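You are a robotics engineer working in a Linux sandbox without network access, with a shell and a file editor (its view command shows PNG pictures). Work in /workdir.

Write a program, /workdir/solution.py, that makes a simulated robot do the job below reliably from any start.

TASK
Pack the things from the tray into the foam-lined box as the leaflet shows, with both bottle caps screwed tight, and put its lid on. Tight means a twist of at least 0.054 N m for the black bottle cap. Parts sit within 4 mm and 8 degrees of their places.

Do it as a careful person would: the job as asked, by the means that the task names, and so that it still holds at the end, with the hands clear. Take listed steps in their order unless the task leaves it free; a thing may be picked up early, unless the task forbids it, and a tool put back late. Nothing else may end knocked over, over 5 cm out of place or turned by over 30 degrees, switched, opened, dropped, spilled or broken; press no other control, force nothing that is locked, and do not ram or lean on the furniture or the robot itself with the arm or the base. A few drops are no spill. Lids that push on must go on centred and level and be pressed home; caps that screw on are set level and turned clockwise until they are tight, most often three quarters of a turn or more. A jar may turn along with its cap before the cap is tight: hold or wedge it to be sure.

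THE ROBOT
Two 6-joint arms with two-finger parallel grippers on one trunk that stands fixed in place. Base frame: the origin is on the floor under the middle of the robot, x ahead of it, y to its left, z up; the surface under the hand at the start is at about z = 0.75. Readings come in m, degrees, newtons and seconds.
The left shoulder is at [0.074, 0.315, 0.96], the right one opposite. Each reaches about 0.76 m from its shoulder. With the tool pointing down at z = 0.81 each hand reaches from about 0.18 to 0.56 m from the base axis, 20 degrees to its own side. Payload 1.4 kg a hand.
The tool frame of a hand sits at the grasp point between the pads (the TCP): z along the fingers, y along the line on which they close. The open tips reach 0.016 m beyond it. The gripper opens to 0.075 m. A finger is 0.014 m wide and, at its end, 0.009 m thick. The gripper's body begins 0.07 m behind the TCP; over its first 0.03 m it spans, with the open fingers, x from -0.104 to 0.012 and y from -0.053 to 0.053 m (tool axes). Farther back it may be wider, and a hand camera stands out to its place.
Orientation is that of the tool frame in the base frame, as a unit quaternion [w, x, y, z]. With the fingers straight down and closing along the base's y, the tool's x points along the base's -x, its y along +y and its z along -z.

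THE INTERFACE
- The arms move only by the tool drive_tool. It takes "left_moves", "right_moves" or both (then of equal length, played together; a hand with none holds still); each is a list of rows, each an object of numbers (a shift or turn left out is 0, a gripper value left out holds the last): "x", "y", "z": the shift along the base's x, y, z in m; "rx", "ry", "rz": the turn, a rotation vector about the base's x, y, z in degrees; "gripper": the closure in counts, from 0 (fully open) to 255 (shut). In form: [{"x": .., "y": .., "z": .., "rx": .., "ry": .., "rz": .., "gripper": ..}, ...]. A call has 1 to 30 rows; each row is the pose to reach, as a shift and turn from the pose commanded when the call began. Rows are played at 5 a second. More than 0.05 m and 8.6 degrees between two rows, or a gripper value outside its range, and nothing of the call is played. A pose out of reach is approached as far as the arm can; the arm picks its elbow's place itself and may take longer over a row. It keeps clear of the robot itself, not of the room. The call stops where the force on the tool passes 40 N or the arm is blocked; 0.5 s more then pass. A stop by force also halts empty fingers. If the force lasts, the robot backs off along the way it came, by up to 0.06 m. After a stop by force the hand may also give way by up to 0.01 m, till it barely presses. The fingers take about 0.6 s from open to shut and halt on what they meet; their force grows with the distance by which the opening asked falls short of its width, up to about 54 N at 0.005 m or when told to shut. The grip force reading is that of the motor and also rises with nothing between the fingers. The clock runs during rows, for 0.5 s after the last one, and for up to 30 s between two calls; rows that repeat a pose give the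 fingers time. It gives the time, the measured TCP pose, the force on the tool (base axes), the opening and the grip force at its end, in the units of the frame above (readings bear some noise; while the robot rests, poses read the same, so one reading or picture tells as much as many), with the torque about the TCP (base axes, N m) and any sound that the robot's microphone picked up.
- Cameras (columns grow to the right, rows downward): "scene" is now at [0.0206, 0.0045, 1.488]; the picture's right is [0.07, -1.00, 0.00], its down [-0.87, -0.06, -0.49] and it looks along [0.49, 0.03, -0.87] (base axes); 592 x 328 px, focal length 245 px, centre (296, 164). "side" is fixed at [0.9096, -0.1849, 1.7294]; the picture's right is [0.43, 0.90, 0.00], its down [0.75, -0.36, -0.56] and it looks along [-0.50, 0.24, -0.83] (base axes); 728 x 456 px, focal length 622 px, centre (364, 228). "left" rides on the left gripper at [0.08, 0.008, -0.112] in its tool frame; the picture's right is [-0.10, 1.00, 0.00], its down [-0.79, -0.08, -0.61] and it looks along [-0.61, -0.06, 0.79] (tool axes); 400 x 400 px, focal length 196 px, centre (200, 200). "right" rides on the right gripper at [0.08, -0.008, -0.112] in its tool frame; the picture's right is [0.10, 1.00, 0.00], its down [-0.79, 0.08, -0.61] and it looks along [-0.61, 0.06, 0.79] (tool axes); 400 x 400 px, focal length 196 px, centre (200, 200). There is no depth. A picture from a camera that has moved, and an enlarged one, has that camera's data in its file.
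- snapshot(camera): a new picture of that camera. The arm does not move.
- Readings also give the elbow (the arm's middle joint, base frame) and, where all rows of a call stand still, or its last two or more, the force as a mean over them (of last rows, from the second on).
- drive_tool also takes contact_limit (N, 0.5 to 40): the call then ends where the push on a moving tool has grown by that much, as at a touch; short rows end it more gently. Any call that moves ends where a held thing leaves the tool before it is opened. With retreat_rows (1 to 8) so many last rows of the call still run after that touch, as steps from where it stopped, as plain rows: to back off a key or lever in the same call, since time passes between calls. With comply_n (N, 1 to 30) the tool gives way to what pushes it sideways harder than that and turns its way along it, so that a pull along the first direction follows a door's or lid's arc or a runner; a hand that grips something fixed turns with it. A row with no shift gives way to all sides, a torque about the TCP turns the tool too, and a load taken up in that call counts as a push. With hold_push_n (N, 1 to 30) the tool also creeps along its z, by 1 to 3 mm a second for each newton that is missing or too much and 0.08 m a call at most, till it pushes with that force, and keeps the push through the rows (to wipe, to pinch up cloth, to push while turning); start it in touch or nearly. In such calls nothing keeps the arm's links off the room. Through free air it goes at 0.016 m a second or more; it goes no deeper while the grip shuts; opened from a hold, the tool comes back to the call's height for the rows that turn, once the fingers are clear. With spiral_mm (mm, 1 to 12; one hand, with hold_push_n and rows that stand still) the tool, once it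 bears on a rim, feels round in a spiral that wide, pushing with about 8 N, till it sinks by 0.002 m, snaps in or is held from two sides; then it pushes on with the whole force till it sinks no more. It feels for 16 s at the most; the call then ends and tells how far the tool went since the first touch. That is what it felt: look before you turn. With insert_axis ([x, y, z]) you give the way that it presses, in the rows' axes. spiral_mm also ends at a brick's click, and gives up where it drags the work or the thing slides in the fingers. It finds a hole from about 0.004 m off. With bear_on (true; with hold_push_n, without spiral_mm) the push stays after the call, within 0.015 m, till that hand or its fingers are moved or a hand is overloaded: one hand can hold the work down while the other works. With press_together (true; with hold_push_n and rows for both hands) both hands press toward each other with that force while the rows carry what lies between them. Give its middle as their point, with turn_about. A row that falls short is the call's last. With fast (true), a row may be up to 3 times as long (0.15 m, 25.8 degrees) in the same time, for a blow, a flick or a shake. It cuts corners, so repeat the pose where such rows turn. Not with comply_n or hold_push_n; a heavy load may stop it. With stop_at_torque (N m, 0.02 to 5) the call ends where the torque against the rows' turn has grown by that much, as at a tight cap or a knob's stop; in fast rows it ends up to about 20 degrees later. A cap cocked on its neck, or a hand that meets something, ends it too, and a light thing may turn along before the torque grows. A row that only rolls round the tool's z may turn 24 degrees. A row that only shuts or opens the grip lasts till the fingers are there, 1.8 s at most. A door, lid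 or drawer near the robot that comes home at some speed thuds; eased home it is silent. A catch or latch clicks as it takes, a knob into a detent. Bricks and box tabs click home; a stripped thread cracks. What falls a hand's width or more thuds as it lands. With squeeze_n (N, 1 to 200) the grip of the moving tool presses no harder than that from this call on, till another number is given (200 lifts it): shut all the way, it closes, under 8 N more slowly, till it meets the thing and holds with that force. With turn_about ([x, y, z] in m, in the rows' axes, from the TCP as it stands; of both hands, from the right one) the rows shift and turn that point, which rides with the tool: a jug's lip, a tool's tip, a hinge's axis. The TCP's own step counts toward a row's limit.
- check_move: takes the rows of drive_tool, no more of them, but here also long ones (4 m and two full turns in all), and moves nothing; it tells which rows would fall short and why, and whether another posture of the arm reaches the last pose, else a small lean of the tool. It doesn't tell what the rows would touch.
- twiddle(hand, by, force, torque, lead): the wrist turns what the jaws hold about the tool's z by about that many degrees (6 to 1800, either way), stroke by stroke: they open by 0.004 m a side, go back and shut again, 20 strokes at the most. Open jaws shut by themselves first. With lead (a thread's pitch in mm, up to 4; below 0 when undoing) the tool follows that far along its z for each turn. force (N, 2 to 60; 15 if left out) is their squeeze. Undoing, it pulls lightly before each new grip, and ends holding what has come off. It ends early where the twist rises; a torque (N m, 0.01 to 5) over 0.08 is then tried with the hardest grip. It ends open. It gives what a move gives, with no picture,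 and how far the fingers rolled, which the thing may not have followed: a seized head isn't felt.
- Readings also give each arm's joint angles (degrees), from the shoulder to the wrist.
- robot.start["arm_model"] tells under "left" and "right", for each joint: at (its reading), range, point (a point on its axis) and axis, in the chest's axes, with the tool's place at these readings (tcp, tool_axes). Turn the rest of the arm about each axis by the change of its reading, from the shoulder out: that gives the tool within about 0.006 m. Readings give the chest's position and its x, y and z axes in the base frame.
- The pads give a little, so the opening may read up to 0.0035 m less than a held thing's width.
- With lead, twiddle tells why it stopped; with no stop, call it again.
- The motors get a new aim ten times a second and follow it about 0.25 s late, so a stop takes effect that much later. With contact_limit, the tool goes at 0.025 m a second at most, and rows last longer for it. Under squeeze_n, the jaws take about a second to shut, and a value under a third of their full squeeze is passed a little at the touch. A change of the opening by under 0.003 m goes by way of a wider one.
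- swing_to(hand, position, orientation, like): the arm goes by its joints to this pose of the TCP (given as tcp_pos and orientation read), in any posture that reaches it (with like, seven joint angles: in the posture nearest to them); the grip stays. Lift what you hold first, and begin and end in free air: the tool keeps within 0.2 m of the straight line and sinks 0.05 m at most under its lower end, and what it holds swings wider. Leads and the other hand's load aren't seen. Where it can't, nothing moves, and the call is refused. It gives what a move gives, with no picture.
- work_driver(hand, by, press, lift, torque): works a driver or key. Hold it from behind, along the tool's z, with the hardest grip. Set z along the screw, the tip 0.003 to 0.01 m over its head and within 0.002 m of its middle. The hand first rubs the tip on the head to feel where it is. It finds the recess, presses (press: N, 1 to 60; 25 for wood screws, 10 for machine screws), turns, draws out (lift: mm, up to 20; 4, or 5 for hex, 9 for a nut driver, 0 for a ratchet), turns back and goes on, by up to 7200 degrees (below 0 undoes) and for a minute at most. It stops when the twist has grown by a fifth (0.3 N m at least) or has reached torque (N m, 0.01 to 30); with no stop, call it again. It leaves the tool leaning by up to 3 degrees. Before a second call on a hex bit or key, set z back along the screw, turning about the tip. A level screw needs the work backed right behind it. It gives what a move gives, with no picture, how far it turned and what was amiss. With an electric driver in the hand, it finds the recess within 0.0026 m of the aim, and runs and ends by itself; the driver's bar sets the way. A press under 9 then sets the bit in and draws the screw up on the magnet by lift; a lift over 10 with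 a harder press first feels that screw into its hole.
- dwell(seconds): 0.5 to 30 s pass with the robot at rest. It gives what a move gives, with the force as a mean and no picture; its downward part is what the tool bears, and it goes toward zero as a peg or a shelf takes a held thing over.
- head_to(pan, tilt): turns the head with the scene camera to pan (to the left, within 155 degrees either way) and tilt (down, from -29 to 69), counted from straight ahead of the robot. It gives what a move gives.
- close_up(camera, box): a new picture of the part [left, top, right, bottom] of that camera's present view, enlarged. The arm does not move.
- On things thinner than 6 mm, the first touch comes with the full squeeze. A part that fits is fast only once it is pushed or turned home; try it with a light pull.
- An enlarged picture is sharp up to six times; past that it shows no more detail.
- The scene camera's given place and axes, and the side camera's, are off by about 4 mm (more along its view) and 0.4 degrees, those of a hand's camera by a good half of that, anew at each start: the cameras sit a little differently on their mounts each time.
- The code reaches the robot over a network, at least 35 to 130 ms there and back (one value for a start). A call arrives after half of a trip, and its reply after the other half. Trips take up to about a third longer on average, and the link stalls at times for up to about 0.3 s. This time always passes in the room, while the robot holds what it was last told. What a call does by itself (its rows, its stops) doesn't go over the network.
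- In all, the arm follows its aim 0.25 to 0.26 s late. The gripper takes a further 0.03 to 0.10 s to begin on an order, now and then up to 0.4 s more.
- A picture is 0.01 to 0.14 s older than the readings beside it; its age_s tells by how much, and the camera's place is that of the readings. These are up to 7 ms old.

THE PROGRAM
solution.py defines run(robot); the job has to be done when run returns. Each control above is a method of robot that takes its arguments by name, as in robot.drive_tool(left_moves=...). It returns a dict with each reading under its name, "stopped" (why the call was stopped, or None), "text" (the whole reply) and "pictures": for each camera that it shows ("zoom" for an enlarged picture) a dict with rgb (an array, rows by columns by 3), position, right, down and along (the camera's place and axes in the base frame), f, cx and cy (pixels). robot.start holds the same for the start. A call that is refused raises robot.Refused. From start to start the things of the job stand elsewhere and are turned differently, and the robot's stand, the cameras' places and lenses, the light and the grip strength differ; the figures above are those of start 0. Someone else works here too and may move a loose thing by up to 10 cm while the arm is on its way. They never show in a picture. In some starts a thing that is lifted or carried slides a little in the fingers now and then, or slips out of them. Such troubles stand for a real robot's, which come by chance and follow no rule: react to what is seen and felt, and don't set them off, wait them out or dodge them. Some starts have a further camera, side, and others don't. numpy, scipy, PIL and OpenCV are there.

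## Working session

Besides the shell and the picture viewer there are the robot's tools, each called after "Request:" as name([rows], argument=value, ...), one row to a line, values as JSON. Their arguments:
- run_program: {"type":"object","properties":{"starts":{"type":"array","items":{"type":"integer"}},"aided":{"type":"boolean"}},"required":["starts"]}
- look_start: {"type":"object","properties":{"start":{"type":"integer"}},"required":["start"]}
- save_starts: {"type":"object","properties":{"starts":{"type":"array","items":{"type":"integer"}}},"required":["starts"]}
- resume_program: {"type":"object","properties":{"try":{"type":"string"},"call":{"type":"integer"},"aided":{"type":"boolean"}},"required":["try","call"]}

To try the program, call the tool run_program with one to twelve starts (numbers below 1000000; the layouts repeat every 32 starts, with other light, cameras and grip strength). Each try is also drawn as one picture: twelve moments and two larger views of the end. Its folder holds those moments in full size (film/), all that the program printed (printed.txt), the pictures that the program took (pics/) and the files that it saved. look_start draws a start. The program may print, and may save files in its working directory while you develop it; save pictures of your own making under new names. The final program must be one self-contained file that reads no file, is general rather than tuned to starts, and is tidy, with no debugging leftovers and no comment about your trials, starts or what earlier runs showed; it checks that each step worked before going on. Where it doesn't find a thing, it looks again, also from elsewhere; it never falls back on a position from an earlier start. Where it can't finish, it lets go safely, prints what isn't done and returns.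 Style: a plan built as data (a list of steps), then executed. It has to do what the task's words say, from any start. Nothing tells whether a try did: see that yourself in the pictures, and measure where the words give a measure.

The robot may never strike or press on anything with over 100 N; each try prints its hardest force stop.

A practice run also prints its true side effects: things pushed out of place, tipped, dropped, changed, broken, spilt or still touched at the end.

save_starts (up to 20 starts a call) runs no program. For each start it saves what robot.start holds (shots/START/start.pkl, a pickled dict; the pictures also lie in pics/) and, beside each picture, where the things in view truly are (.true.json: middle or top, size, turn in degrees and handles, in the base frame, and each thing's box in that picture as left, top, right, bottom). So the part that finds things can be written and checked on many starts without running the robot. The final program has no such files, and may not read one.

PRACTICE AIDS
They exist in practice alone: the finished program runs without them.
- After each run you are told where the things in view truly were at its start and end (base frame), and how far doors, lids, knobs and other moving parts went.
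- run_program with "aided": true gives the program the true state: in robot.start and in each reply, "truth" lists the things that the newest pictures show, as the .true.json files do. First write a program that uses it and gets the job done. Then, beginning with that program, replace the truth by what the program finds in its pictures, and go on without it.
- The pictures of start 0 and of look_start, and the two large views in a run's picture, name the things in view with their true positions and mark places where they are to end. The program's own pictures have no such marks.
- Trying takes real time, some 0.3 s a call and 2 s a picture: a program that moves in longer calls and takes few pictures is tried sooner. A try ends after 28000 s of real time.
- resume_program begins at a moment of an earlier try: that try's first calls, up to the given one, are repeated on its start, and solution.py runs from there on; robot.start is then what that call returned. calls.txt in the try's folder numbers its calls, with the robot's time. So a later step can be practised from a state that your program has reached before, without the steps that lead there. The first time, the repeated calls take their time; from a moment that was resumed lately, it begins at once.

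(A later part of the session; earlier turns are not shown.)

```bash
cd /workdir; cat src/70_job.py
```

```text
# ---------------------------------------------------------------- what is where

CALIBRATION_ANGLES = [  # lean, sideways lean and roll of the tool, in degrees, for the left arm
    (15, 0, 0), (20, 12, -45), (15, -15, -90), (30, 15, -100), (35, -12, -30), (12, 18, 20), (30, -10, 60),
    (15, 12, 100), (8, -18, 85), (45, 0, 10)]
SURVEY_ANGLES = [(0, 0, 0), (10, 0, -90), (10, 0, 90), (25, 0, 0), (30, 0, -70), (30, 0, 70), (5, 0, -110),
                 (5, 0, 110), (40, 0, 20), (10, 0, -40), (10, 0, 40), (40, 0, -20)]
SURVEY_HEIGHTS = (0.87, 0.9, 0.93)
FACING = np.arange(-125, -54, 2.5) * DEG    # how the box may be turned, or its opposite
SURVEY_CHANGES = [(8, -12, 15), (0, 0, 0), (5, 12, -15)]  # so that each survey looks from elsewhere than the last
TABLE = shift(0.5, 0, TABLE_Z), [block(1500, 2500, -100, 0)]
TABLE_LOAD = shift(0.5, 0, TABLE_Z), [block(1500, 2500, 0, 80)]
ROBOT = np.eye(4), [block(326, 870, 0, 863), *(block(146, 120, 0, 1040, x=50, y=y) for y in (-300, 300))]
LEAFLET_SOLIDS = [block(400, 500, 0, 320, x=200, y=-250)]


@dataclass(eq=False)
class Part:
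    kind: str
    pose: np.ndarray
    place: str = None   # the name of its place in the box, once it is there
    turned: float = 0   # for a cap: how far it has been screwed on
    unread: bool = True  # whether its print has yet to tell which way round it is

    @property
    def shape(self):
        return SHAPES[self.kind]

    @property
    def body(self):
        return self.pose, self.shape.solids

    @property
    def corners(self):
        return apply(self.pose, self.shape.corners)

    def doubt(self, turns_deg, shifts_mm):
        """A spread about and along the base's axes."""
        return lever(inverse(self.pose) @ shift(*self.pose[:3, 3])) @ spread(turns_deg, shifts_mm)


def on_table(pose):
    return standing(*pose[:2, 3], TABLE_Z, yaw_of(pose))


class Bench:
    """The arms, and what is known of the things on the table."""

    def __init__(self, robot):
        self.robot = robot
        self.arms = {side: Arm(robot, side) for side in ('left', 'right')}
        self.box = self.tray = self.lid = None
        self.lid_place = None   # where the lid lay on the table
        self.false_boxes = []
        self.parts = []
        self.phantoms = []  # what was taken for a part and turned out to be none
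        self.surveys = 0
        self.leaflet_x = None   # the leaflet leans back from here, behind the box and on the right of the tray

    def holder(self):
        return next((arm for arm in self.arms.values() if arm.part), None)

    def holder_of(self, part):
        return next((arm for arm in self.arms.values() if arm.part is part), None)

    def loose(self, kind=None):
        """The parts that are neither packed nor held."""
        return [part for part in self.parts if kind in (None, part.kind) and not (part.place or self.holder_of(part))]

    def packed(self, place):
        return next((part for part in self.parts if part.place == place), None)

    def missing(self):
        """The kind of each part that has not been found."""
        wanted = Counter(place.kind for place in PLACES.values()) - Counter(part.kind for part in self.parts)
        return [kind for kind in COLOURS for _ in range(wanted[kind])]

    def leaflet(self):
        return shift(self.leaflet_x, self.tray[Y, 3] - 0.18, TABLE_Z) @ turn(Y, 25 * DEG), LEAFLET_SOLIDS

    def things(self, *without):
        """The box, the tray and the parts that no hand holds."""
        return [(self.box, box_shape().solids), (self.tray, TRAY_SOLIDS),
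                *(part.body for part in self.parts if part not in without and not self.holder_of(part))]

    def obstacles(self, *without):
        """All that is known to stand about."""
        return [TABLE, ROBOT] + ([] if self.tray is None else [self.leaflet(), *self.things(*without)])

    def blockers(self, *without):
        """All that is known to block a view."""
        return self.things(*without) + [arm.load for arm in self.arms.values() if arm.part not in (None, *without)]

    def screens(self):
        """What may hide a part that is held over the foam: the walls of the box and the parts in it."""
        return [(self.box, box_shape().solids[:4]), *(part.body for part in self.parts if part.place)]

    def surroundings(self):
        """The obstacles for long moves, which keep above whatever may stand on the table unseen."""
        return self.obstacles() + [TABLE_LOAD]

    def park(self, *arms):
        for arm in arms or self.arms.values():
            if abs(arm.joints - arm.rest).max() > 3 * DEG:
                arm.travel(arm.rest, self.surroundings())

    def call(self, arm):
        """Makes room for an arm."""
        self.park(*(other for other in self.arms.values() if other is not arm))
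        return arm

    # ------------------------------------------------------------ the box, the tray and the lid

    def overview(self, camera):
        self.park()
        return View(self.robot.snapshot(camera=camera)['pictures'][camera])

    def spot(self, shape, views, middle, reach, yaws, other_than=()):
        """Finds a large thing that stands level, within some reach of a point."""
        guesses = [guess for view in views for guess in sweep(shape, view, middle, reach, yaws, 4 * MM, 6)]
        fits = [refine(shape, guess, views, spread((0, 0, 5), (20, 20, 3)), 4 * MM) for guess in guesses]
        found = max(fits, key=lambda one: one.support * one.count / (one.count + 50)
                    - any(np.less(gap(one.pose, pose), (0.02, 10 * DEG)).all() for pose in other_than))
        LOG('spot', round(found.support, 2), found.count, found.pose[:3, 3], yaw_of(found.pose) / DEG)
        return found

    def prepare(self):
        """Finds the box and the tray with the fixed cameras, and calibrates both arms against the box."""
        shape, facings = box_shape(spacing=6), np.r_[FACING, FACING + np.pi]
        cameras = [camera for camera in ('scene', 'side') if camera in self.robot.start['pictures']]
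        views = {camera: self.overview(camera) for camera in cameras}
        boxes = {camera: self.spot(shape, [view], (0.42, -0.05, TABLE_Z), (0.25, 0.35), facings, self.false_boxes)
                 for camera, view in views.items()}
        camera, found = max(boxes.items(), key=lambda item: item[1].support)
        self.box = on_table(found.pose)
        self.leaflet_x = apply(self.box, BOX.corners)[:, X].max()
        trays = [self.spot(TRAY, [view], self.box[:3, 3] + [0.05, 0.33, 0], (0.15, 0.13), np.arange(-15, 16, 1.5) * DEG)
                 for view in views.values()]
        self.tray = on_table(max(trays, key=lambda tray: tray.support).pose)
        for side in ('right', 'left'):
            good = self.calibrate(self.arms[side])
            again = refine(shape, found.pose, [self.overview(camera)], spread(0.05, 0.3), 1 * MM)
            LOG('still', round(found.support, 2), round(again.support, 2))
            if again.support < found.support - 0.07:
                raise Lost('the box was moved')
            if not good:
                self.false_boxes = [self.box]
                raise Trouble(f'the {side} camera has not seen enough of the box')

    def look_about(self, arm, middle):
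        """Pictures from a hand's camera of what lies round a point."""
        points = grid(shift(*middle), (-0.18, 0.181), (-0.18, 0.181), 0.06).reshape(-1, 3)
        return self.tour(arm, points + [0, 0, 0.04], 3)

    def find_lid(self):
        """Finds the lid on the table: near its last place or, at first, on the right of the box."""
        middle = self.lid_place[:3, 3] if self.lid else self.box[:3, 3] - [0, 0.35, 0]
        views = self.look_about(self.arms['right'], middle)
        found = self.spot(LID, views, middle, (0.2, 0.2), np.arange(-180, 0, 2.5) * DEG)
        if found.support < 0.5:
            raise Trouble('the lid was not found')
        if not self.lid:
            self.lid = Part('lid', None)
            self.parts.append(self.lid)
        self.lid.pose = self.lid_place = on_table(found.pose)

    def follow_box(self):
        """Finds the box anew; tells whether it has been moved."""
        views = self.look_about(self.arms['left' if self.arms['right'].part else 'right'], self.box[:3, 3])
        yaws = yaw_of(self.box) + np.arange(-45, 46, 2.5) * DEG
        found = self.spot(self.box_edges(6), views, self.box[:3, 3], (0.14, 0.14), yaws)
        LOG('follow', D(self.box, found.pose))
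        if found.support < 0.5:
            raise Trouble('the box was not found')
        before = self.box
        self.move_box(on_table(found.pose))
        return gap(before, self.box)[0] > 0.008

    def box_edges(self, spacing):
        return box_shape(frozenset(part.place for part in self.parts), spacing)

    def move_box(self, pose):
        for part in self.parts:
            if part.place:
                part.pose = pose @ inverse(self.box) @ part.pose
        self.box = pose

    def fit_box(self, views, near, sigma):
        """The box's pose as it shows round a pose near which the hand is to work."""
        found = fit(self.box_edges(3), self.box, views, lever(inverse(self.box) @ near) @ sigma, self.blockers()[1:])
        LOG(' box', round(found.support, 2), found.count, D(near, found.pose @ inverse(self.box) @ near))
        [SHOW(view, box_shape(), found.pose) for view in views]  # dev
        if found.count > 25 and found.support < 0.6:
            raise Lost('the box is not where it was')
        return found.pose

    def check_box(self, views, near, sigma):
        self.move_box(self.fit_box(views, near, sigma))

    def calibrate(self, arm):
        """Learns how far an arm's readings are off, from pictures of the box; tells whether enough of them agree."""
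        self.call(arm).model = ArmModel(arm.side, arm.model.mount)
        mirror = np.array([1, 1, 1] if arm.side == 'left' else [1, -1, -1])
        points = apply(self.box, [(x * MM, y * MM, FOAM_TOP * MM) for x, y, *_ in POCKETS.values()])
        misfits = np.zeros(0)
        for angles in CALIBRATION_ANGLES:
            doubt = 1 / (1 + len(misfits))
            tool = arm.vantage(points, mirror * angles, 0.875 + 0.075 * doubt + np.array([0, 0.03, 0.06]),
                               self.surroundings(), 0.03 + 0.05 * doubt, (4 + 12 * doubt) * DEG)
            if tool is None:
                continue
            arm.travel(tool, self.surroundings(), opening=0, margin=0.03 + 0.03 * doubt)
            view = arm.look()
            found = align(box_shape(), self.box, view, int(15 + 45 * doubt))
            if found.support > 0.55:
                arm.model.learn(arm.joints, view.pose, found, self.box)
                misfits = arm.model.solve()
        LOG('cal', arm.side, misfits.round(1))
        return (misfits < 2).sum() >= 6

    # ------------------------------------------------------------ the parts

    def tour(self, arm, points, count):
        """Pictures from several sides that between them show the points."""
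        views, need = [], np.ones(len(points))
        for angles in np.array(SURVEY_ANGLES[:count]) + SURVEY_CHANGES[self.surveys % len(SURVEY_CHANGES)]:
            tool = self.call(arm).vantage(points, angles, SURVEY_HEIGHTS, self.surroundings(), 0.025, 4 * DEG, need)
            if tool is not None:
                arm.travel(tool, self.surroundings(), opening=0)
                views.append(arm.look())
                views[-1].blockers += [arm.load] if arm.part else []
                near = np.linalg.norm(points - views[-1].pose[:3, 3], axis=1) < 0.36
                need[views[-1].sees(points) & near] *= 0.35
        return views

    def ground(self, points):
        """The points, put on what lies under them."""
        heights = np.full(points.shape[:-1], TABLE_Z)
        for pose, half, height in ((self.tray, TRAY.high, TRAY_FLOOR), (self.lid.pose, LID.high, LID_TOP),
                                   (self.box, BOX.high, FOAM_TOP)):
            heights[(abs(apply(inverse(pose), points)) < half)[..., :2].all(-1)] = TABLE_Z + height * MM
        return np.concatenate([points[..., :2], heights[..., None]], -1)

    def survey(self):
        """Makes sure of the parts that are known and seeks the others: about the tray, then the box, then the lid."""
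        left, right = self.arms.values()
        self.surveys += 1
        area = self.tray, (-0.22, 0.33), (-0.19, 0.31)
        views = self.tour(left, grid(*area, 0.06).reshape(-1, 3) + [0.03, 0.03, 0.03], 12)
        self.place_tray(views)
        grey = tone_of(views, grid(self.tray, (-0.16, 0.16), (-0.14, 0.14), 0.01), 'tray')
        self.seek(left, views, grey, area, [(self.box, BOX.solids)])
        if self.missing():
            area = self.box, (-0.22, 0.22), (-0.2, 0.2)
            views = self.tour(left, grid(*area, 0.06).reshape(-1, 3) + [0, 0, 0.03], 9)
            self.seek(left, views, grey, area, [(self.box, box_shape().solids)])
        if self.missing() or any(part is not self.lid and part.pose[Y, 3] < self.box[Y, 3] for part in self.loose()):
            area = self.lid.pose, (-0.25, 0.25), (-0.2, 0.2)
            views = self.tour(right, grid(*area, 0.06).reshape(-1, 3) + [0, 0, 0.03], 9)
            top = grid(self.lid.pose @ shift(z=LID_TOP * MM), (-0.13, 0.13), (-0.09, 0.09), 0.01)
            self.seek(right, views, tone_of(views, top, 'white'), area, [(self.box, BOX.solids)])
        self.phantoms = []
        if self.missing():
            raise Trouble('not found: ' + ', '.join(self.missing()))

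    def place_tray(self, views):
        fits, sigma = [], spread((0.1, 0.1, 1.5), (12, 12, 1))
        for x, y in ((0, 0), (0.035, 0), (-0.035, 0), (0, 0.035), (0, -0.035), (0.07, 0), (-0.07, 0)):
            fits.append(fit(TRAY, self.tray @ shift(x, y), views, sigma, self.blockers()[2:]))
            LOG('tray', round(fits[-1].support, 2), fits[-1].count, D(self.tray, fits[-1].pose))
            if fits[-1].support > 0.72:
                break
        self.tray = on_table(max(fits, key=lambda found: found.support).pose)

    def seek(self, arm, views, grey, area, known):
        """Forgets the loose parts that the views show to be gone, and adds the missing ones that they show."""
        for part in self.loose():
            found = self.glance(part, [view for view in views if Search.distance(view, part.pose[:3, 3]) < 0.4])
            if found.count > 60 and found.support < 0.45:
                LOG('gone', part.kind, found.support, found.count)
                self.forget(part)
        if not self.missing():
            return
        search = Search(views, grey, self.ground(grid(*area, SEARCH_CELL)))
        for body in known + [part.body for part in self.parts if not self.holder_of(part)]:
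            search.exclude(*body)
        for sure in (True, False, False):
            for kind in self.missing():
                mark, pose = search.best(kind, False, self.phantoms)
                if mark < 0.8 and not sure:
                    mark, pose = max((mark, pose), search.best(kind, True, self.phantoms), key=lambda one: one[0])
                LOG('seek', kind, sure, round(mark, 2), pose[:3, 3], pose[2, 2].round(1))
                part = Part(kind, pose)
                if mark > 0.8 if sure else mark > 0.6 and self.confirm(arm, part):
                    self.parts.append(part)
                    search.exclude(*part.body)

    def circle(self, arm, part, directions=(UP,)):
        """Gives enlarged pictures of a part, from one side after another."""
        for angles in SURVEY_ANGLES:
            tool = self.call(arm).vantage(part.corners, angles, SURVEY_HEIGHTS, self.surroundings(), 0.025, 4 * DEG,
                                          directions=directions)
            if tool is not None:
                arm.travel(tool, self.surroundings())
                yield arm.look(part.corners, 0.02)

    def study(self, arm, part):
        return list(itertools.islice(self.circle(arm, part), 3))

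    def confirm(self, arm, part):
        """Whether pictures from close by, each judged by itself, show a part that may be there."""
        views = self.study(arm, part)
        part.pose = self.locate(part, views, (1, 1, 4), (3, 3, 1)).pose
        fits = [self.locate(part, [view], (0.5, 0.5, 1.5), (1.5, 1.5, 1)) for view in views]
        LOG('confirm', part.kind, [(round(float(found.support), 2), found.count) for found in fits], part.pose[:3, 3])
        needed = 0.45 if part.pose[Z, Z] > 0.7 else 0.5
        if sum((found.support - needed) * found.count for found in fits) > 0:
            return True
        self.phantoms.append(part)
        return False

    def read_print(self, part):
        """Tells a square part's front from its side, and a lying carton's top from its foot, by where it is printed."""
        size, part.unread = body_size(part.kind), False
        flips = [np.eye(4)] + [shift(z=size[Z]) @ turn(Y, np.pi)] * int(part.kind in CARTONS and part.pose[Z, Z] < 0.7)
        ways = [flip @ turn(Z, yaw) for flip in flips for yaw in [0] + [np.pi / 2] * int(size[X] == size[Y])]
        if len(ways) == 1:
            return
        arm, marks = self.arms['left' if part.pose[Y, 3] > self.box[Y, 3] else 'right'], np.zeros(len(ways))
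        for view in self.circle(arm, part, unit(np.r_[part.pose[:3, :2].T, -part.pose[:3, :2].T] + 1.1 * UP)):
            found = self.locate(part, [view], (0.3, 0.3, 3), (4, 4, 1))
            if found.support > 0.45:
                part.pose = found.pose
                marks += [sum(print_shown(size, part.pose @ way @ turn(Z, yaw), view, self.blockers(part))
                              for yaw in (0, np.pi)) for way in ways]
            LOG(' print', part.kind, round(found.support, 2), marks)
            SHOW(view, part.shape, found.pose)
            if np.ptp(np.sort(marks)[-2:]) > 2.5:
                break
        part.pose = part.pose @ ways[marks.argmax()]

    def locate(self, part, views, turns_deg, shifts_mm):
        """Fits a resting part in some views, given how far off its pose may be."""
        return fit(part.shape, part.pose, views, part.doubt(turns_deg, shifts_mm), self.blockers(part))

    def glance(self, part, views):
        return refine(part.shape, part.pose, views, part.doubt((0.3, 0.3, 1.5), (2, 2, 1)), 2 * MM, self.blockers(part))

    def sight(self, arm, part, turns_deg, shifts_mm, border=0.01):
        """Looks at a part where it rests and brings its pose up to date, unless it is hidden."""
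        view = arm.look(part.corners, border)
        found = self.locate(part, [view], turns_deg, shifts_mm)
        LOG(' sight', round(found.support, 2), found.count, D(part.pose, found.pose))
        SHOW(view, part.shape, found.pose)
        if found.support > 0.36 and found.count > 15:
            part.pose = found.pose
        elif found.count > 30:
            self.forget(part)
            raise Lost(f'the {part.kind} is not where it was')

    def forget(self, part):
        """Leaves a part to be sought anew."""
        if part is not self.lid and not part.place:
            self.parts.remove(part)

    def check_around(self, arm):
        """Makes sure that the things under a hand, which it must keep clear of, have not been moved."""
        view = arm.look()
        found = refine(self.box_edges(4), self.box, [view], spread(0.5, 3), 3 * MM, self.blockers()[1:])
        LOG(' around box', round(found.support, 2), found.count)
        if found.count > 100 and found.support < 0.4:
            raise Lost('the box is not where it was')
        for part in self.loose():
            if np.linalg.norm(part.pose[:2, 3] - arm.tool[:2, 3]) < 0.2:
                found = self.glance(part, [view])
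                if found.count > 25 and found.support < 0.45:
                    wide = found.support  # dev
                    found = self.locate(part, [arm.look(part.corners, 0.02)], (0.5, 0.5, 3), (3, 3, 2))
                    LOG(' around', part.kind, round(wide, 2), round(found.support, 2), found.count)
                    if found.count > 25 and found.support < 0.33:
                        self.forget(part)
                        raise Lost(f'the {part.kind} is not where it was')
```

```bash
cd /workdir; cat src/60_plan.py src/80_run.py
```

```text
# ---------------------------------------------------------------- grasps and ways from place to place

LIFT = 0.09         # how far a hand goes straight up from a grasp, and comes straight down
FINGER_GAP = 0.004  # between each open finger and the part
AMPLE_ROOM, LEAST_ROOM = 0.009, 0.002   # between the hand and anything else
TIGHT_ROOM = -0.001  # the same where there is no other way; the hand's model is a little larger than the hand
CARRY_COST = 2.0
PUSH = 0.05         # how far a part is pushed
HOLDS = {  # the width, depth and height of what the fingers may close on, in mm, if not the whole part
    'teal bottle': (24, 24, 52), 'brown bottle': (24, 24, 52), 'charger': (27, 27, 40), 'heater': (50, 27, 53),
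    'adaptor': (60, 30, 46), 'red reel': (38, 18, 54), 'white reel': (38, 18, 54), 'green tube': (30, 18, 54),
    'white tube': (30, 18, 54), 'lid': (44, 14, 18)}
LOW_STYLES = {'cap': [(0, 0, 1.5, 0, 0), (0, 0, -1.5, 0, 0.5)], 'lid': [(0, 0, 5, 0, 0), (0, 0, 2, 0, 0.3)]}


def body_size(kind):
    return np.array(HOLDS[kind]) * MM if kind in HOLDS else SHAPES[kind].size


@dataclass
class Grasps:
    tools: np.ndarray   # poses of the tool in the part's frame
    widths: np.ndarray
    costs: np.ndarray


@cache
def grasps_for(kind, fine):
    """Ways to hold a part: across each of its axes, from all round, deep or shallow, in the middle or near a corner."""
    shape, size = SHAPES[kind], body_size(kind)
    middle, half, rows = np.array([0, 0, size[Z] / 2]), np.minimum(size, shape.size) / 2, []
    if kind == 'lid':
        middle[Z] = shape.size[Z] - half[Z]
    for axis, sign, angle in itertools.product((X, Y, Z), (-1, 1), np.arange(180, -180, -5 if fine else -15) * DEG):
        if size[axis] > 0.067 or (axis == Z and kind in HOLDS):
            continue
        across = sign * np.eye(3)[axis]
        along = to_pose(np.r_[across * angle, 0, 0, 0])[:3, :3] @ ([0, 0, -1] if axis != Z else [0, -1, 0])
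        tool = np.eye(4)
        tool[:3, :3] = np.c_[np.cross(across, along), across, along]
        side = -np.sign(along.round(3))
        main = side * (abs(along) > abs(along).max() - 1e-3) * ([1, 1, 1] if abs(along[Z]) < 0.1 else [0, 0, 1])
        top = side * [0, 0, 1] if abs(along[Z]) > 0.1 else main
        styles = [(top, 16, 10, 0, 0), (top, 16, 6, 0, 0.05), (top, 14, 3, 0, 0.2),
                  (side, 14, 7, 0, 0.3), (side, 8, 3, 0, 1)]
        if fine:
            styles += [(side, 10, 4, 0, 0.7)] + [(face, *style) for face in np.diag(side) if face.any()
                                                 for style in ((8, 3, 0, 0.8), (14, 4, 4, 0.6), (14, 4, -4, 0.6))]
        for toward, inset, depth, aside, cost in LOW_STYLES.get(kind, styles):
            point = middle + toward * np.maximum(half - inset * MM, 0)
            pose = shift(*point) @ tool @ shift(aside * MM, 0, (depth - 16) * MM)
            edgewise = 0 if axis == Y else 3 if 'tube' in kind else 0.25
            rows.append((pose, size[axis], cost + edgewise + (point[X] / 0.022) ** 2))
    if kind == 'cap':
        rows = [(turn(Z, yaw) @ pose, width, cost) for pose, width, cost in rows for yaw in np.arange(0, 180, 15) * DEG
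                if abs(pose[Y, Y]) > 0.9 and pose[Z, Z] < -0.4]
    tools, widths, costs = map(np.array, zip(*rows))
    _, first = np.unique(tools.reshape(-1, 16).round(4), axis=0, return_index=True)
    hand, body = (hand_solids(24), shape.solids[:1]) if kind == 'lid' else (hand_solids(40)[8:], shape.solids)
    first = first[clearance(hand, tools[first], [(np.eye(4), body)]) > 3 * MM]
    return Grasps(tools[first], widths[first], costs[first])


def edge_grasps(frame, size):
    """Tools, widths and costs of flat grasps along a frame's x, in which only the tips get round a block's edge."""
    slant, depth, below = np.array(list(itertools.product(np.arange(55, 72, 1.5), (10, 12, 14, 17), (3, 6, 9, 12)))).T
    tips = frame @ shift(depth * MM - size[X] / 2, 0, size[Z] / 2 - below * MM)
    tools = tips @ turn(Y, -slant * DEG) @ POINT_DOWN @ shift(z=-TIP)
    return [(tools, np.full(len(tools), size[Y]), 500 / (depth - 5) / (below + 3))] * int(size[Y] < 0.04)


@cache
def askew_grasps(kind, fine, up):
    """Grasps for a part that no square one reaches, given which of its axes is up.

    The fingers meet its faces at an angle or, among the fine ones, come in flat and pinch only its upper edge.
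    """
    square, shape, resting = grasps_for(kind, fine), SHAPES[kind], np.eye(4)
    resting[:3, :3] = Rotation.align_vectors([[0, 0, 1]], [up])[0].as_matrix()
    bases, rows = resting @ square.tools, []
    keep = (bases[:, Z, Z] < -0.3) & (abs(bases[:, Z, Y]) < 0.1) & (square.widths < (0.04 if up[Z] else 0.055))
    bases, size = bases[keep], np.minimum(body_size(kind), shape.size)
    body = np.meshgrid(*(np.linspace(-side / 2, side / 2, int(side / 0.004) + 2) for side in size))
    body = apply(resting @ shift(z=size[Z] / 2), np.stack(body, -1).reshape(-1, 3))
    for twist, tilt in itertools.product((-30, -15, 0, 15, 30), (-40, -30, -20, -10, 0, 10, 20, 30, 40)):
        angle = np.hypot(twist, tilt)
        if not 0 < angle < 43:
            continue
        level = shift(*bases[:, :3, 3].T) @ turn(Z, np.arctan2(-bases[:, 0, 1], bases[:, 1, 1]))
        tools = level @ turn(Z, twist * DEG) @ turn(X, tilt * DEG) @ inverse(level) @ bases
        tools = tools @ shift(z=square.widths[keep] / 2 * np.tan(abs(tilt) * DEG))
        x, y, z = np.moveaxis(apply(inverse(tools), body), -1, 0)
        between = (x < 0.009) & (x > np.where(z > 0.005, -0.008, -0.05)) & (z < 0.017)
        low, high = np.where(between, y, 1).min(1), np.where(between, y, -1).max(1)
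        good = (0.01 < high - low) & (high - low < WIDEST - 0.012)
        rows.append((inverse(resting) @ tools[good] @ shift(y=(low + high)[good] / 2),
                     np.ceil((high - low)[good] / 0.004 + 0.5) * 0.004, square.costs[keep][good] + (angle / 25) ** 2))
    for yaw in np.arange(4 * fine) * np.pi / 2:
        frame = shift(z=size[Z] / 2) @ inverse(resting) @ turn(Z, yaw)
        rows += edge_grasps(frame, size @ abs(frame[:3, :3]))
    return Grasps(*map(np.concatenate, zip(*rows)))


def open_hand(width):
    return hand_solids(round(min(width + 2 * FINGER_GAP, WIDEST) / MM), round(FINGER_GAP / MM) + 1)


def flatness(sights):
    """By how much an error in height shows as an error sideways, along these lines up to a camera."""
    return np.hypot(sights[..., X], sights[..., Y]) / np.maximum(sights[..., Z], 0.025)


def least_leeway(least):
    """The less room a hand is to keep, the nearer its joints may come to their limits."""
    return np.interp(least, (TIGHT_ROOM, LEAST_ROOM), (0.3, 1.5)) * DEG


def reach_costs(arm, tools, least=LEAST_ROOM):
    """What it costs to work at these tool poses, by their slant and reach alone; infinite where it can't be done."""
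    slant = np.arccos(np.clip(-tools[..., 2, 2], -1, 1))
    camera_up = tools[..., 2, 0] > 0
    costs = np.full(slant.shape, np.inf)
    upright = (abs(tools[..., 2, 1]) < 0.72) & (slant < np.where(camera_up, 46, 76) * DEG)
    leeway = np.minimum(arm.model.leeway(tools[upright]), arm.model.leeway(shift(z=0.03) @ tools[upright]))
    strain = 3 * np.maximum(1 - leeway / (10 * DEG), 0) ** 2 + ((slant / (50 * DEG)) ** 2 * (1 + camera_up))[upright]
    strain += 4 * np.maximum(1.5 - leeway / DEG, 0)
    costs[upright] = np.where(leeway > least_leeway(least), 0.5 * strain, np.inf)
    return costs


def crowding(room, least):
    """What it costs to work with so little room."""
    costs = 2.5 * np.maximum(1 - room / AMPLE_ROOM, 0) ** 2 + np.maximum(LEAST_ROOM - room, 0) / MM
    return np.where(room > least, costs, np.inf)


def station_costs(arm, pose, grasps, obstacles, least):
    """What it costs to take a part from a pose, or leave it there, with each grasp that has the least room."""
    tools = pose @ grasps.tools
    costs = reach_costs(arm, tools, least)
    for width in np.unique(grasps.widths):
        index = np.flatnonzero(np.isfinite(costs) & (grasps.widths == width))
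        room = np.full(len(index), AMPLE_ROOM)
        for height in (0, 0.012, 0.028, 0.05, LIFT):
            left = room > least
            if left.any():
                raised = arm.above(tools[index[left]], height)
                free = np.minimum(room[left], clearance(open_hand(width), raised, obstacles, AMPLE_ROOM, min(least, 0)))
                room[left] = np.where(arm.model.leeway(raised) > least_leeway(least) / 1.5, free, least)
        costs[index] += crowding(room, least)
    return costs + arm.shyness(tools)


def rough_costs(arms, shape, poses, grasps, least):
    """The same at many resting places, for each arm and grasp, with nothing in the way but the surface."""
    costs = np.full((len(arms), len(poses), len(grasps.tools)), np.inf, np.float32)
    _, firsts, stances = np.unique(poses[:, Z, :3].round(), axis=0, return_index=True, return_inverse=True)
    for stance, pose in enumerate(poses[firsts]):
        room = np.array([lowest(open_hand(width), tool) for tool, width in zip(pose @ grasps.tools, grasps.widths)])
        near = crowding(room - lowest(shape.solids, pose), least)
        good = np.flatnonzero(np.isfinite(near))
        for some in np.array_split(np.flatnonzero(stances == stance), 10):
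            for arm, table in zip(arms, costs):
                table[np.ix_(some, good)] = reach_costs(arm, poses[some, None] @ grasps.tools[good], least) + near[good]
    return np.hstack(costs)


@dataclass
class Leg:
    """One carry: an arm takes a part by a grasp and leaves it at its place or, if not final, at a resting place."""
    arm: Arm
    grasp: np.ndarray
    width: float
    end: np.ndarray
    final: bool
    cost: float


def first_leg(arms, grasps, take, leave, ends, rests, costs_at, direct):
    """The first carry of the cheapest chain of carries that ends at one of the ends.

    Take and leave (for each end) are the costs for each arm and grasp. The resting places come as poses, prices and
    rough costs, and are checked for room, by costs_at, only once a chain uses them.
    """
    carry = CARRY_COST + np.tile(grasps.costs, len(arms))
    if not np.isfinite(take).any() or not np.isfinite(leave).any():
        return None
    stops, checked = np.full((1, len(carry)), np.inf), set()
    if not direct or (take + carry + leave.min(0)).min() > 2.1 * CARRY_COST:
        poses, prices, stops = rests()
        stops = np.vstack([stops + prices[:, None] / 2, np.full(len(carry), np.inf)]).astype(np.float32)
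    for _ in range(250):
        levels = [carry + leave.min(0)]  # what is still to pay with a part in hand and so many stops ahead
        totals = [take + levels[0] + (0 if direct else np.inf)]
        while len(levels) < 4 and np.min(totals) > 1.1 * CARRY_COST * (len(levels) + 1):
            levels.append(carry + (stops + (stops + levels[-1]).min(1)[:, None]).min(0))
            totals.append(take + levels[-1])
        count, first = np.unravel_index(np.argmin(totals), np.shape(totals))
        if not np.isfinite(totals[count][first]):
            return None
        chain, held = [], first
        for level in levels[:count][::-1]:
            chain.append(int((stops[:, held] + (stops + level).min(1)).argmin()))
            held = (stops[chain[-1]] + level).argmin()
        if checked.issuperset(chain):
            arm, index = divmod(first, len(grasps.tools))
            end = poses[chain[0]] if chain else ends[leave[:, first].argmin()]
            return Leg(arms[arm], grasps.tools[index], grasps.widths[index], end, not chain, totals[count][first])
        for k in set(chain) - checked:
            stops[k] = costs_at(poses[k]) + prices[k] / 2
            checked.add(k)
    return None


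@dataclass
class Push:
    """Moves a part that no hand can take: the shut fingers start at a pose in its frame and go a level way."""
    arm: Arm
    start: np.ndarray
    way: np.ndarray
    cost: float


def pushes(shape, pose):
    """For some points round a part's foot: the point, the way inward, and the poses that a push takes the part to."""
    middle, axes = apply(pose, shape.middle)[0], np.argsort(abs(pose[Z, :3]))[:2]
    gyration = (shape.size[axes] ** 2).sum() / 14
    for (along, across), sign, share in itertools.product((axes, axes[::-1]), (-1, 1), (-0.35, 0, 0.35)):
        way = sign * unit(pose[:3, along] * [1, 1, 0])
        spoke = share * shape.size[across] * np.cross(UP, way) - shape.size[along] / 2 * way
        point, step, poses = np.r_[(middle + spoke)[:2], lowest(shape.solids, pose)], way * PUSH / 6, [pose]
        for here in point + np.outer(np.arange(6), step):
            spin = turn(Z, np.cross(spoke, step)[Z] / (gyration + spoke @ spoke))
            spoke = apply(spin, spoke)[0]
            poses.append(shift(*here + step) @ spin @ shift(*-here) @ poses[-1])
        yield point, way, np.array(poses[2::2])


def pusher(arm, part, point, way, obstacles):
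    """The best way for an arm to push a part at a point of its foot."""
    heights = [height for height in (0.009, 0.015, 0.021) if point[Z] + height < part.corners[:, Z].max() - 0.006]
    options = np.array(list(itertools.product(np.arange(0.014, 0.045, 0.005), heights, range(0, 70, 5), (-90, 0, 90))))
    back, height, lean, roll = options.T
    tips = point - np.outer(back, way) + np.outer(height, UP)
    tools = attitude(arm.model.shoulder, *tips.T, lean * DEG, 0, roll * DEG) @ shift(z=-TIP)
    shut = Grasps(tools, 0 * back, 0 * back)
    costs = station_costs(arm, np.eye(4), shut, [*obstacles, part.body], LEAST_ROOM) + 40 * (back + height)
    for share in (0.3, 0.65, 1):
        costs += station_costs(arm, shift(*share * PUSH * way), shut, obstacles, LEAST_ROOM) / 3
    return Push(arm, inverse(part.pose) @ tools[costs.argmin()], (PUSH + AMPLE_ROOM) * way, costs.min())


def postures(shape):
    """The ways in which a part can rest on a flat surface, upright first."""
    return [shift(*-apply(tip, shape.middle)[0, :2], -lowest(shape.solids, tip)) @ tip
            for tip in (np.eye(4), turn(X, np.pi / 2), turn(Y, np.pi / 2))]


def resting_places(shape, surface, half, obstacles, upright):
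    """Free poses on a level surface of the given half sizes, and what each costs for being near other things."""
    xs, ys = (axis.ravel() for axis in np.meshgrid(*(np.linspace(0.012 - side, side - 0.012, 21) for side in half)))
    places = surface @ shift(xs, ys)
    free = clearance([drum(2, 9, 60)], places, obstacles, 0.07)
    kept = []
    for i in np.argsort(-free.round(3) - 0.1 * np.hypot(xs, ys), kind='stable'):
        if free[i] > 0.02 and all(np.hypot(xs[i] - xs[k], ys[i] - ys[k]) > 0.03 for k in kept):
            kept.append(i)
    poses = np.concatenate([(places[kept][:, None] @ turn(Z, np.arange(0, 360 if k else 180, 15) * DEG) @ posture)
                            .reshape(-1, 4, 4) for k, posture in enumerate(postures(shape)[:1 if upright else 3])])
    room = clearance([block(*shape.size[:2] / MM, 0, shape.size[Z] / MM)], poses, obstacles, 0.04)
    good = (abs(apply(inverse(surface) @ poses, shape.corners)[..., :2]) < half).all((1, 2)) & (room > 0.012)
    return poses[good], 1.5 * (1 - room[good] / 0.04) ** 2


def squared(held, kind, share):
    """How a part sits in the tool's frame once the fingers have centred it and turned it some of the way square."""
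    axis = abs(held[Y, :3]).argmax()
    across = held[:3, axis] * np.sign(held[Y, axis])
    if kind == 'cap' and axis != Z:
        across = unit(held[:3, :2] @ held[Y, :2])
    offset = across * (across @ (apply(held, SHAPES[kind].middle)[0] - PADS))
    twist = unit(np.cross(across, [0, 1, 0])) * np.arccos(min(across[Y], 1))
    return shift(*PADS) @ to_pose(np.r_[twist * share, 0, 0, 0]) @ shift(*-PADS - offset) @ held


# ---------------------------------------------------------------- caps, lid and recovery

PITCH = 0.0025
CAP_Z, TIGHT_CAP_Z = 0.066, 0.062   # of a cap's foot in the box's frame, when it is set on and when it is tight
LEAST_TURN = 240 * DEG
CAP_SQUEEZE = 12        # N
TWIST = 0.07            # N m at which a stroke ends; the job asks for 0.054
CAP_WIDTH = 0.019       # leaves the open fingers a little less than the usual gap
STROKE_STEP = 6 * DEG


class Job(Packer):
    def stroke_for(self, cap):
        """The arm that can turn a cap farthest at one go, and its grasps along that stroke, clockwise."""
        yaws = -np.arange(0, 2 * np.pi, STROKE_STEP)
        pose = self.box @ shift(*(inverse(self.box) @ cap.pose)[:2, 3], TIGHT_CAP_Z)
        obstacles = self.obstacles(self.bottle_for(cap.place), *self.caps())
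        strokes = []
        for arm, slant in itertools.product(self.arms.values(), np.array([0, 15, 30, -15, 45]) * DEG):
            tools = turn(Z, yaws) @ shift(z=0.0105) @ turn(Y, slant) @ shift(z=TIP) @ POINT_DOWN
            costs = station_costs(arm, pose, Grasps(tools, np.full(len(yaws), CAP_WIDTH), 0 * yaws), obstacles, 0.003)
            good = np.tile(np.isfinite(costs) & (arm.model.leeway(pose @ tools) > 5 * DEG), 2)
            for first in range(len(yaws)):
                length = np.argmin(good[first:])
                strokes.append((min(length * STROKE_STEP, 150 * DEG) - 2 * abs(slant) + 0.001 * length, length, arm,
                                np.roll(tools, -first, 0)[:length]))
        _, length, arm, tools = max(strokes, key=lambda stroke: stroke[0] - 9 * (stroke[1] < 7))
        if length < 7:
            raise Trouble('no hand can turn the cap')
        return arm, inverse(cap.pose) @ shift(z=cap.pose[Z, 3] - pose[Z, 3]) @ pose @ tools

    def caps(self):
        return [part for part in self.parts if part.kind == 'cap' and part.place]

    def twist(self, arm, cap, stroke, squeeze, **options):
        """Grips a cap, turns it along a stroke and goes back open; gives the clockwise angle and why it ended."""
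        arm.settle(cap.pose @ stroke[0], 0.001)
        arm.grip(0, squeeze)
        if abs(arm.opening - cap.shape.size[X]) > 0.005:
            arm.grip(CAP_WIDTH + 2 * FINGER_GAP)
            cap.place = None
            self.forget(cap)
            raise Lost('the cap is not on its bottle')
        start = arm.tool  # dev
        angles = -np.unwrap(yaw_of(stroke @ inverse(stroke[0])))
        path = arm.model.joints(shift(z=-0.0015 - PITCH * angles / (2 * np.pi)) @ cap.pose @ stroke)
        stopped = arm.drive(subdivide([arm.joints, *path[1:], path[-1]]), gain=0, **options)
        reached = np.linalg.norm(path - arm.joints, axis=1).argmin()
        LOG(' twist', round(angles[reached] / DEG), (stopped or '')[:45], D(start, arm.tool), arm.torque, arm.force, arm.opening, [t for t in TEXT(arm.text) if 'stopped' not in t])
        if stopped:
            centre = shift(*cap.pose[:3, 3])
            eased = centre @ turn(Z, 4 * DEG) @ inverse(centre) @ arm.tool
            arm.drive(subdivide([arm.joints, arm.model.joints(eased)]), gain=0)
        arm.grip(CAP_WIDTH + 2 * FINGER_GAP)
        cap.turned += angles[reached]
        cap.pose[Z, 3] = self.box[Z, 3] + max(CAP_Z - PITCH * max(cap.turned, 0) / (2 * np.pi), TIGHT_CAP_Z)
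        arm.drive(subdivide([arm.joints, *arm.model.joints(cap.pose @ stroke[reached::-1])]))
        return angles[reached], stopped

    def screw_on(self, name):
        """Sets a cap on its bottle and turns it until two strokes in a row end at the twist that makes it tight.

        The light grip slips before the thread can be harmed. A cap that jams early is undone, to be set on anew.
        """
        self.pack(name)
        cap, stalls = self.packed(name), 0
        arm, stroke = self.stroke_for(cap)
        LOG('screw', arm.side, len(stroke) * STROKE_STEP / DEG, np.arccos(-stroke[0][2, 2].clip(-1, 1)) / DEG)
        self.reach_round(arm, cap, stroke[0], CAP_WIDTH)
        for _ in range(4 + int(8 * np.pi / (len(stroke) * STROKE_STEP))):
            squeeze = CAP_SQUEEZE + max(cap.turned - 4 * np.pi, 0)
            angle, stopped = self.twist(arm, cap, stroke, squeeze, stop_at_torque=TWIST)
            if stopped and 'torque' not in stopped:
                raise Trouble(f'the hand was stopped at the cap: {stopped}')
            stalls = 0 if not stopped else stalls + 1 if angle < 40 * DEG else 1
            if stalls == 2:
                break
        jammed = stalls < 2 or cap.turned < LEAST_TURN
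        if jammed or not self.sits_down(arm, cap):
            self.unscrew(arm, cap, stroke)
            raise Trouble(f'the {name} did not get tight')

    def sits_down(self, arm, cap):
        """Whether a cap shows level, and as far down on its bottle as a tight one."""
        arm.rise()
        view = arm.look(cap.corners, 0.06)
        self.check_box([view], cap.pose, spread((0.3, 0.3, 3), (3, 3, 1)))
        found = fit(cap.shape, cap.pose, [view], spread(2, (0.7, 0.7, 3)), self.blockers(cap))
        LOG(' screwed', round(cap.turned / DEG), round(found.support, 2), D(cap.pose, found.pose), (inverse(self.box) @ found.pose)[:3, 3] / MM)
        SHOW(view, cap.shape, found.pose)
        low, level = found.pose[Z, 3] < self.box[Z, 3] + CAP_Z - 0.5 * MM, found.pose[Z, Z] > np.cos(6 * DEG)
        return found.support > 0.45 and low and level

    def unscrew(self, arm, cap, stroke):
        self.reach_round(arm, cap, stroke[-1], CAP_WIDTH)
        cap.turned = min(cap.turned, 4 * np.pi)
        for _ in range(2 + int(cap.turned / (len(stroke) * STROKE_STEP))):
            self.twist(arm, cap, stroke[::-1], 2 * CAP_SQUEEZE)
        cap.place, cap.turned = None, 0

    def inspect(self):
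        """Makes sure, before the lid hides them, where the box is and that the parts are still in their places."""
        arm, parts = self.arms['right'], [part for part in self.parts if part.place]
        views = self.tour(arm, np.array([apply(part.pose, part.shape.middle)[0] for part in parts]), 4)
        self.check_box(views, self.box, spread((0.1, 0.1, 1), (4, 4, 1)))
        for part in parts:
            found = refine(part.shape, part.pose, views, spread(2, 1.5), 2 * MM, self.blockers(part))
            LOG(' inspect', part.place, round(found.support, 2), found.count, D(part.pose, found.pose))
            if found.count > 60 and found.support < 0.65 and part.kind != 'cap' and 'bottle' not in part.kind:
                self.check_seat(arm, part, part.place, inverse(self.box) @ part.pose, views)

    def close(self):
        self.pack(*POCKETS)
        if not self.holder():
            self.inspect()
        self.pack('lid')

    def uncover(self):
        """Takes a lid that is not home from the box back to the table."""
        self.errand, leg = (None, ()), self.plan(self.lid, None)
        if leg is None:
            raise Trouble('no hand can take the lid')
        self.pick(leg.arm, self.lid, leg)
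        self.deliver(leg.arm, leg)

    def clear_hands(self):
        """Gives up a part that has slipped out, and takes the hands up from between things."""
        for arm in self.arms.values():
            if arm.part and arm.empty:
                self.forget(arm.part)
                arm.grip(2 * FINGER_GAP)
                arm.part = None
            if arm.room(arm.tool, self.surroundings())[0] < 0.005:
                arm.rise()

    def put_back(self):
        """Sets down what a hand still holds."""
        if arm := self.holder():
            self.look_at_hold(arm)
            end = self.way_back(arm).end
            self.hover(arm, end @ inverse(arm.held))
            self.set_down(arm, end)

    def recover(self):
        """Finds out anew where things are, after a trouble."""
        self.clear_hands()
        if not self.surveys:
            return
        if not self.holder_of(self.lid):
            self.put_back()
        if self.loose('lid') and self.lid.pose[Z, 3] > TABLE_Z + 0.04:
            self.uncover()
        moved = self.follow_box()
        if self.loose('lid'):
            self.find_lid()
        if self.missing() or not moved and set(self.loose()) - {self.lid}:
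            self.survey()


# ---------------------------------------------------------------- the plan

TRIES = 8
PLAN = [  # what each step is for, its method and the arguments
    ('find the box and calibrate the arms', Job.prepare, ()),
    ('find the lid', Job.find_lid, ()),
    ('find the parts', Job.survey, ()),
    ('pack the bottles', Job.pack, ('teal bottle', 'brown bottle')),
    ("screw on the teal bottle's cap", Job.screw_on, ('teal cap',)),
    ("screw on the brown bottle's cap", Job.screw_on, ('brown cap',)),
    ('pack the soap and the batteries', Job.pack, ('soap', 'left battery', 'right battery')),
    ('pack the plugs', Job.pack, ('charger', 'adaptor', 'heater')),
    ('pack the reels', Job.pack, ('red reel', 'white reel')),
    ('pack the tubes', Job.pack, ('green tube', 'white tube')),
    ('pack the cartons', Job.pack, ('thread', 'plasters', 'cotton buds')),
    ('check the box and put the lid on', Job.close, ()),
    ('take the hands away', Job.park, ())]


def attempt(job, title, *actions):
    """Carries out some actions; tells whether they worked."""
    try:
        for action in actions:
            action()
    except (Trouble, job.robot.Refused, ValueError) as trouble:
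        print(f'Trouble in "{title}": {trouble}')
        LOG('TROUBLE', title, repr(trouble), WHERE(trouble))
        return False
    return True


def run(robot):
    job = Job(robot)
    for number, (title, method, arguments) in enumerate(PLAN):
        step = partial(method, job, *arguments)
        if not (attempt(job, title, step) or any(attempt(job, title, job.recover, step) for _ in range(TRIES))):
            for action in (job.clear_hands, job.put_back, job.park):
                attempt(job, 'let go', action)
            print('Not done:', '; '.join(title for title, *_ in PLAN[number:]))
            return
    print('The box is packed and closed.')
```

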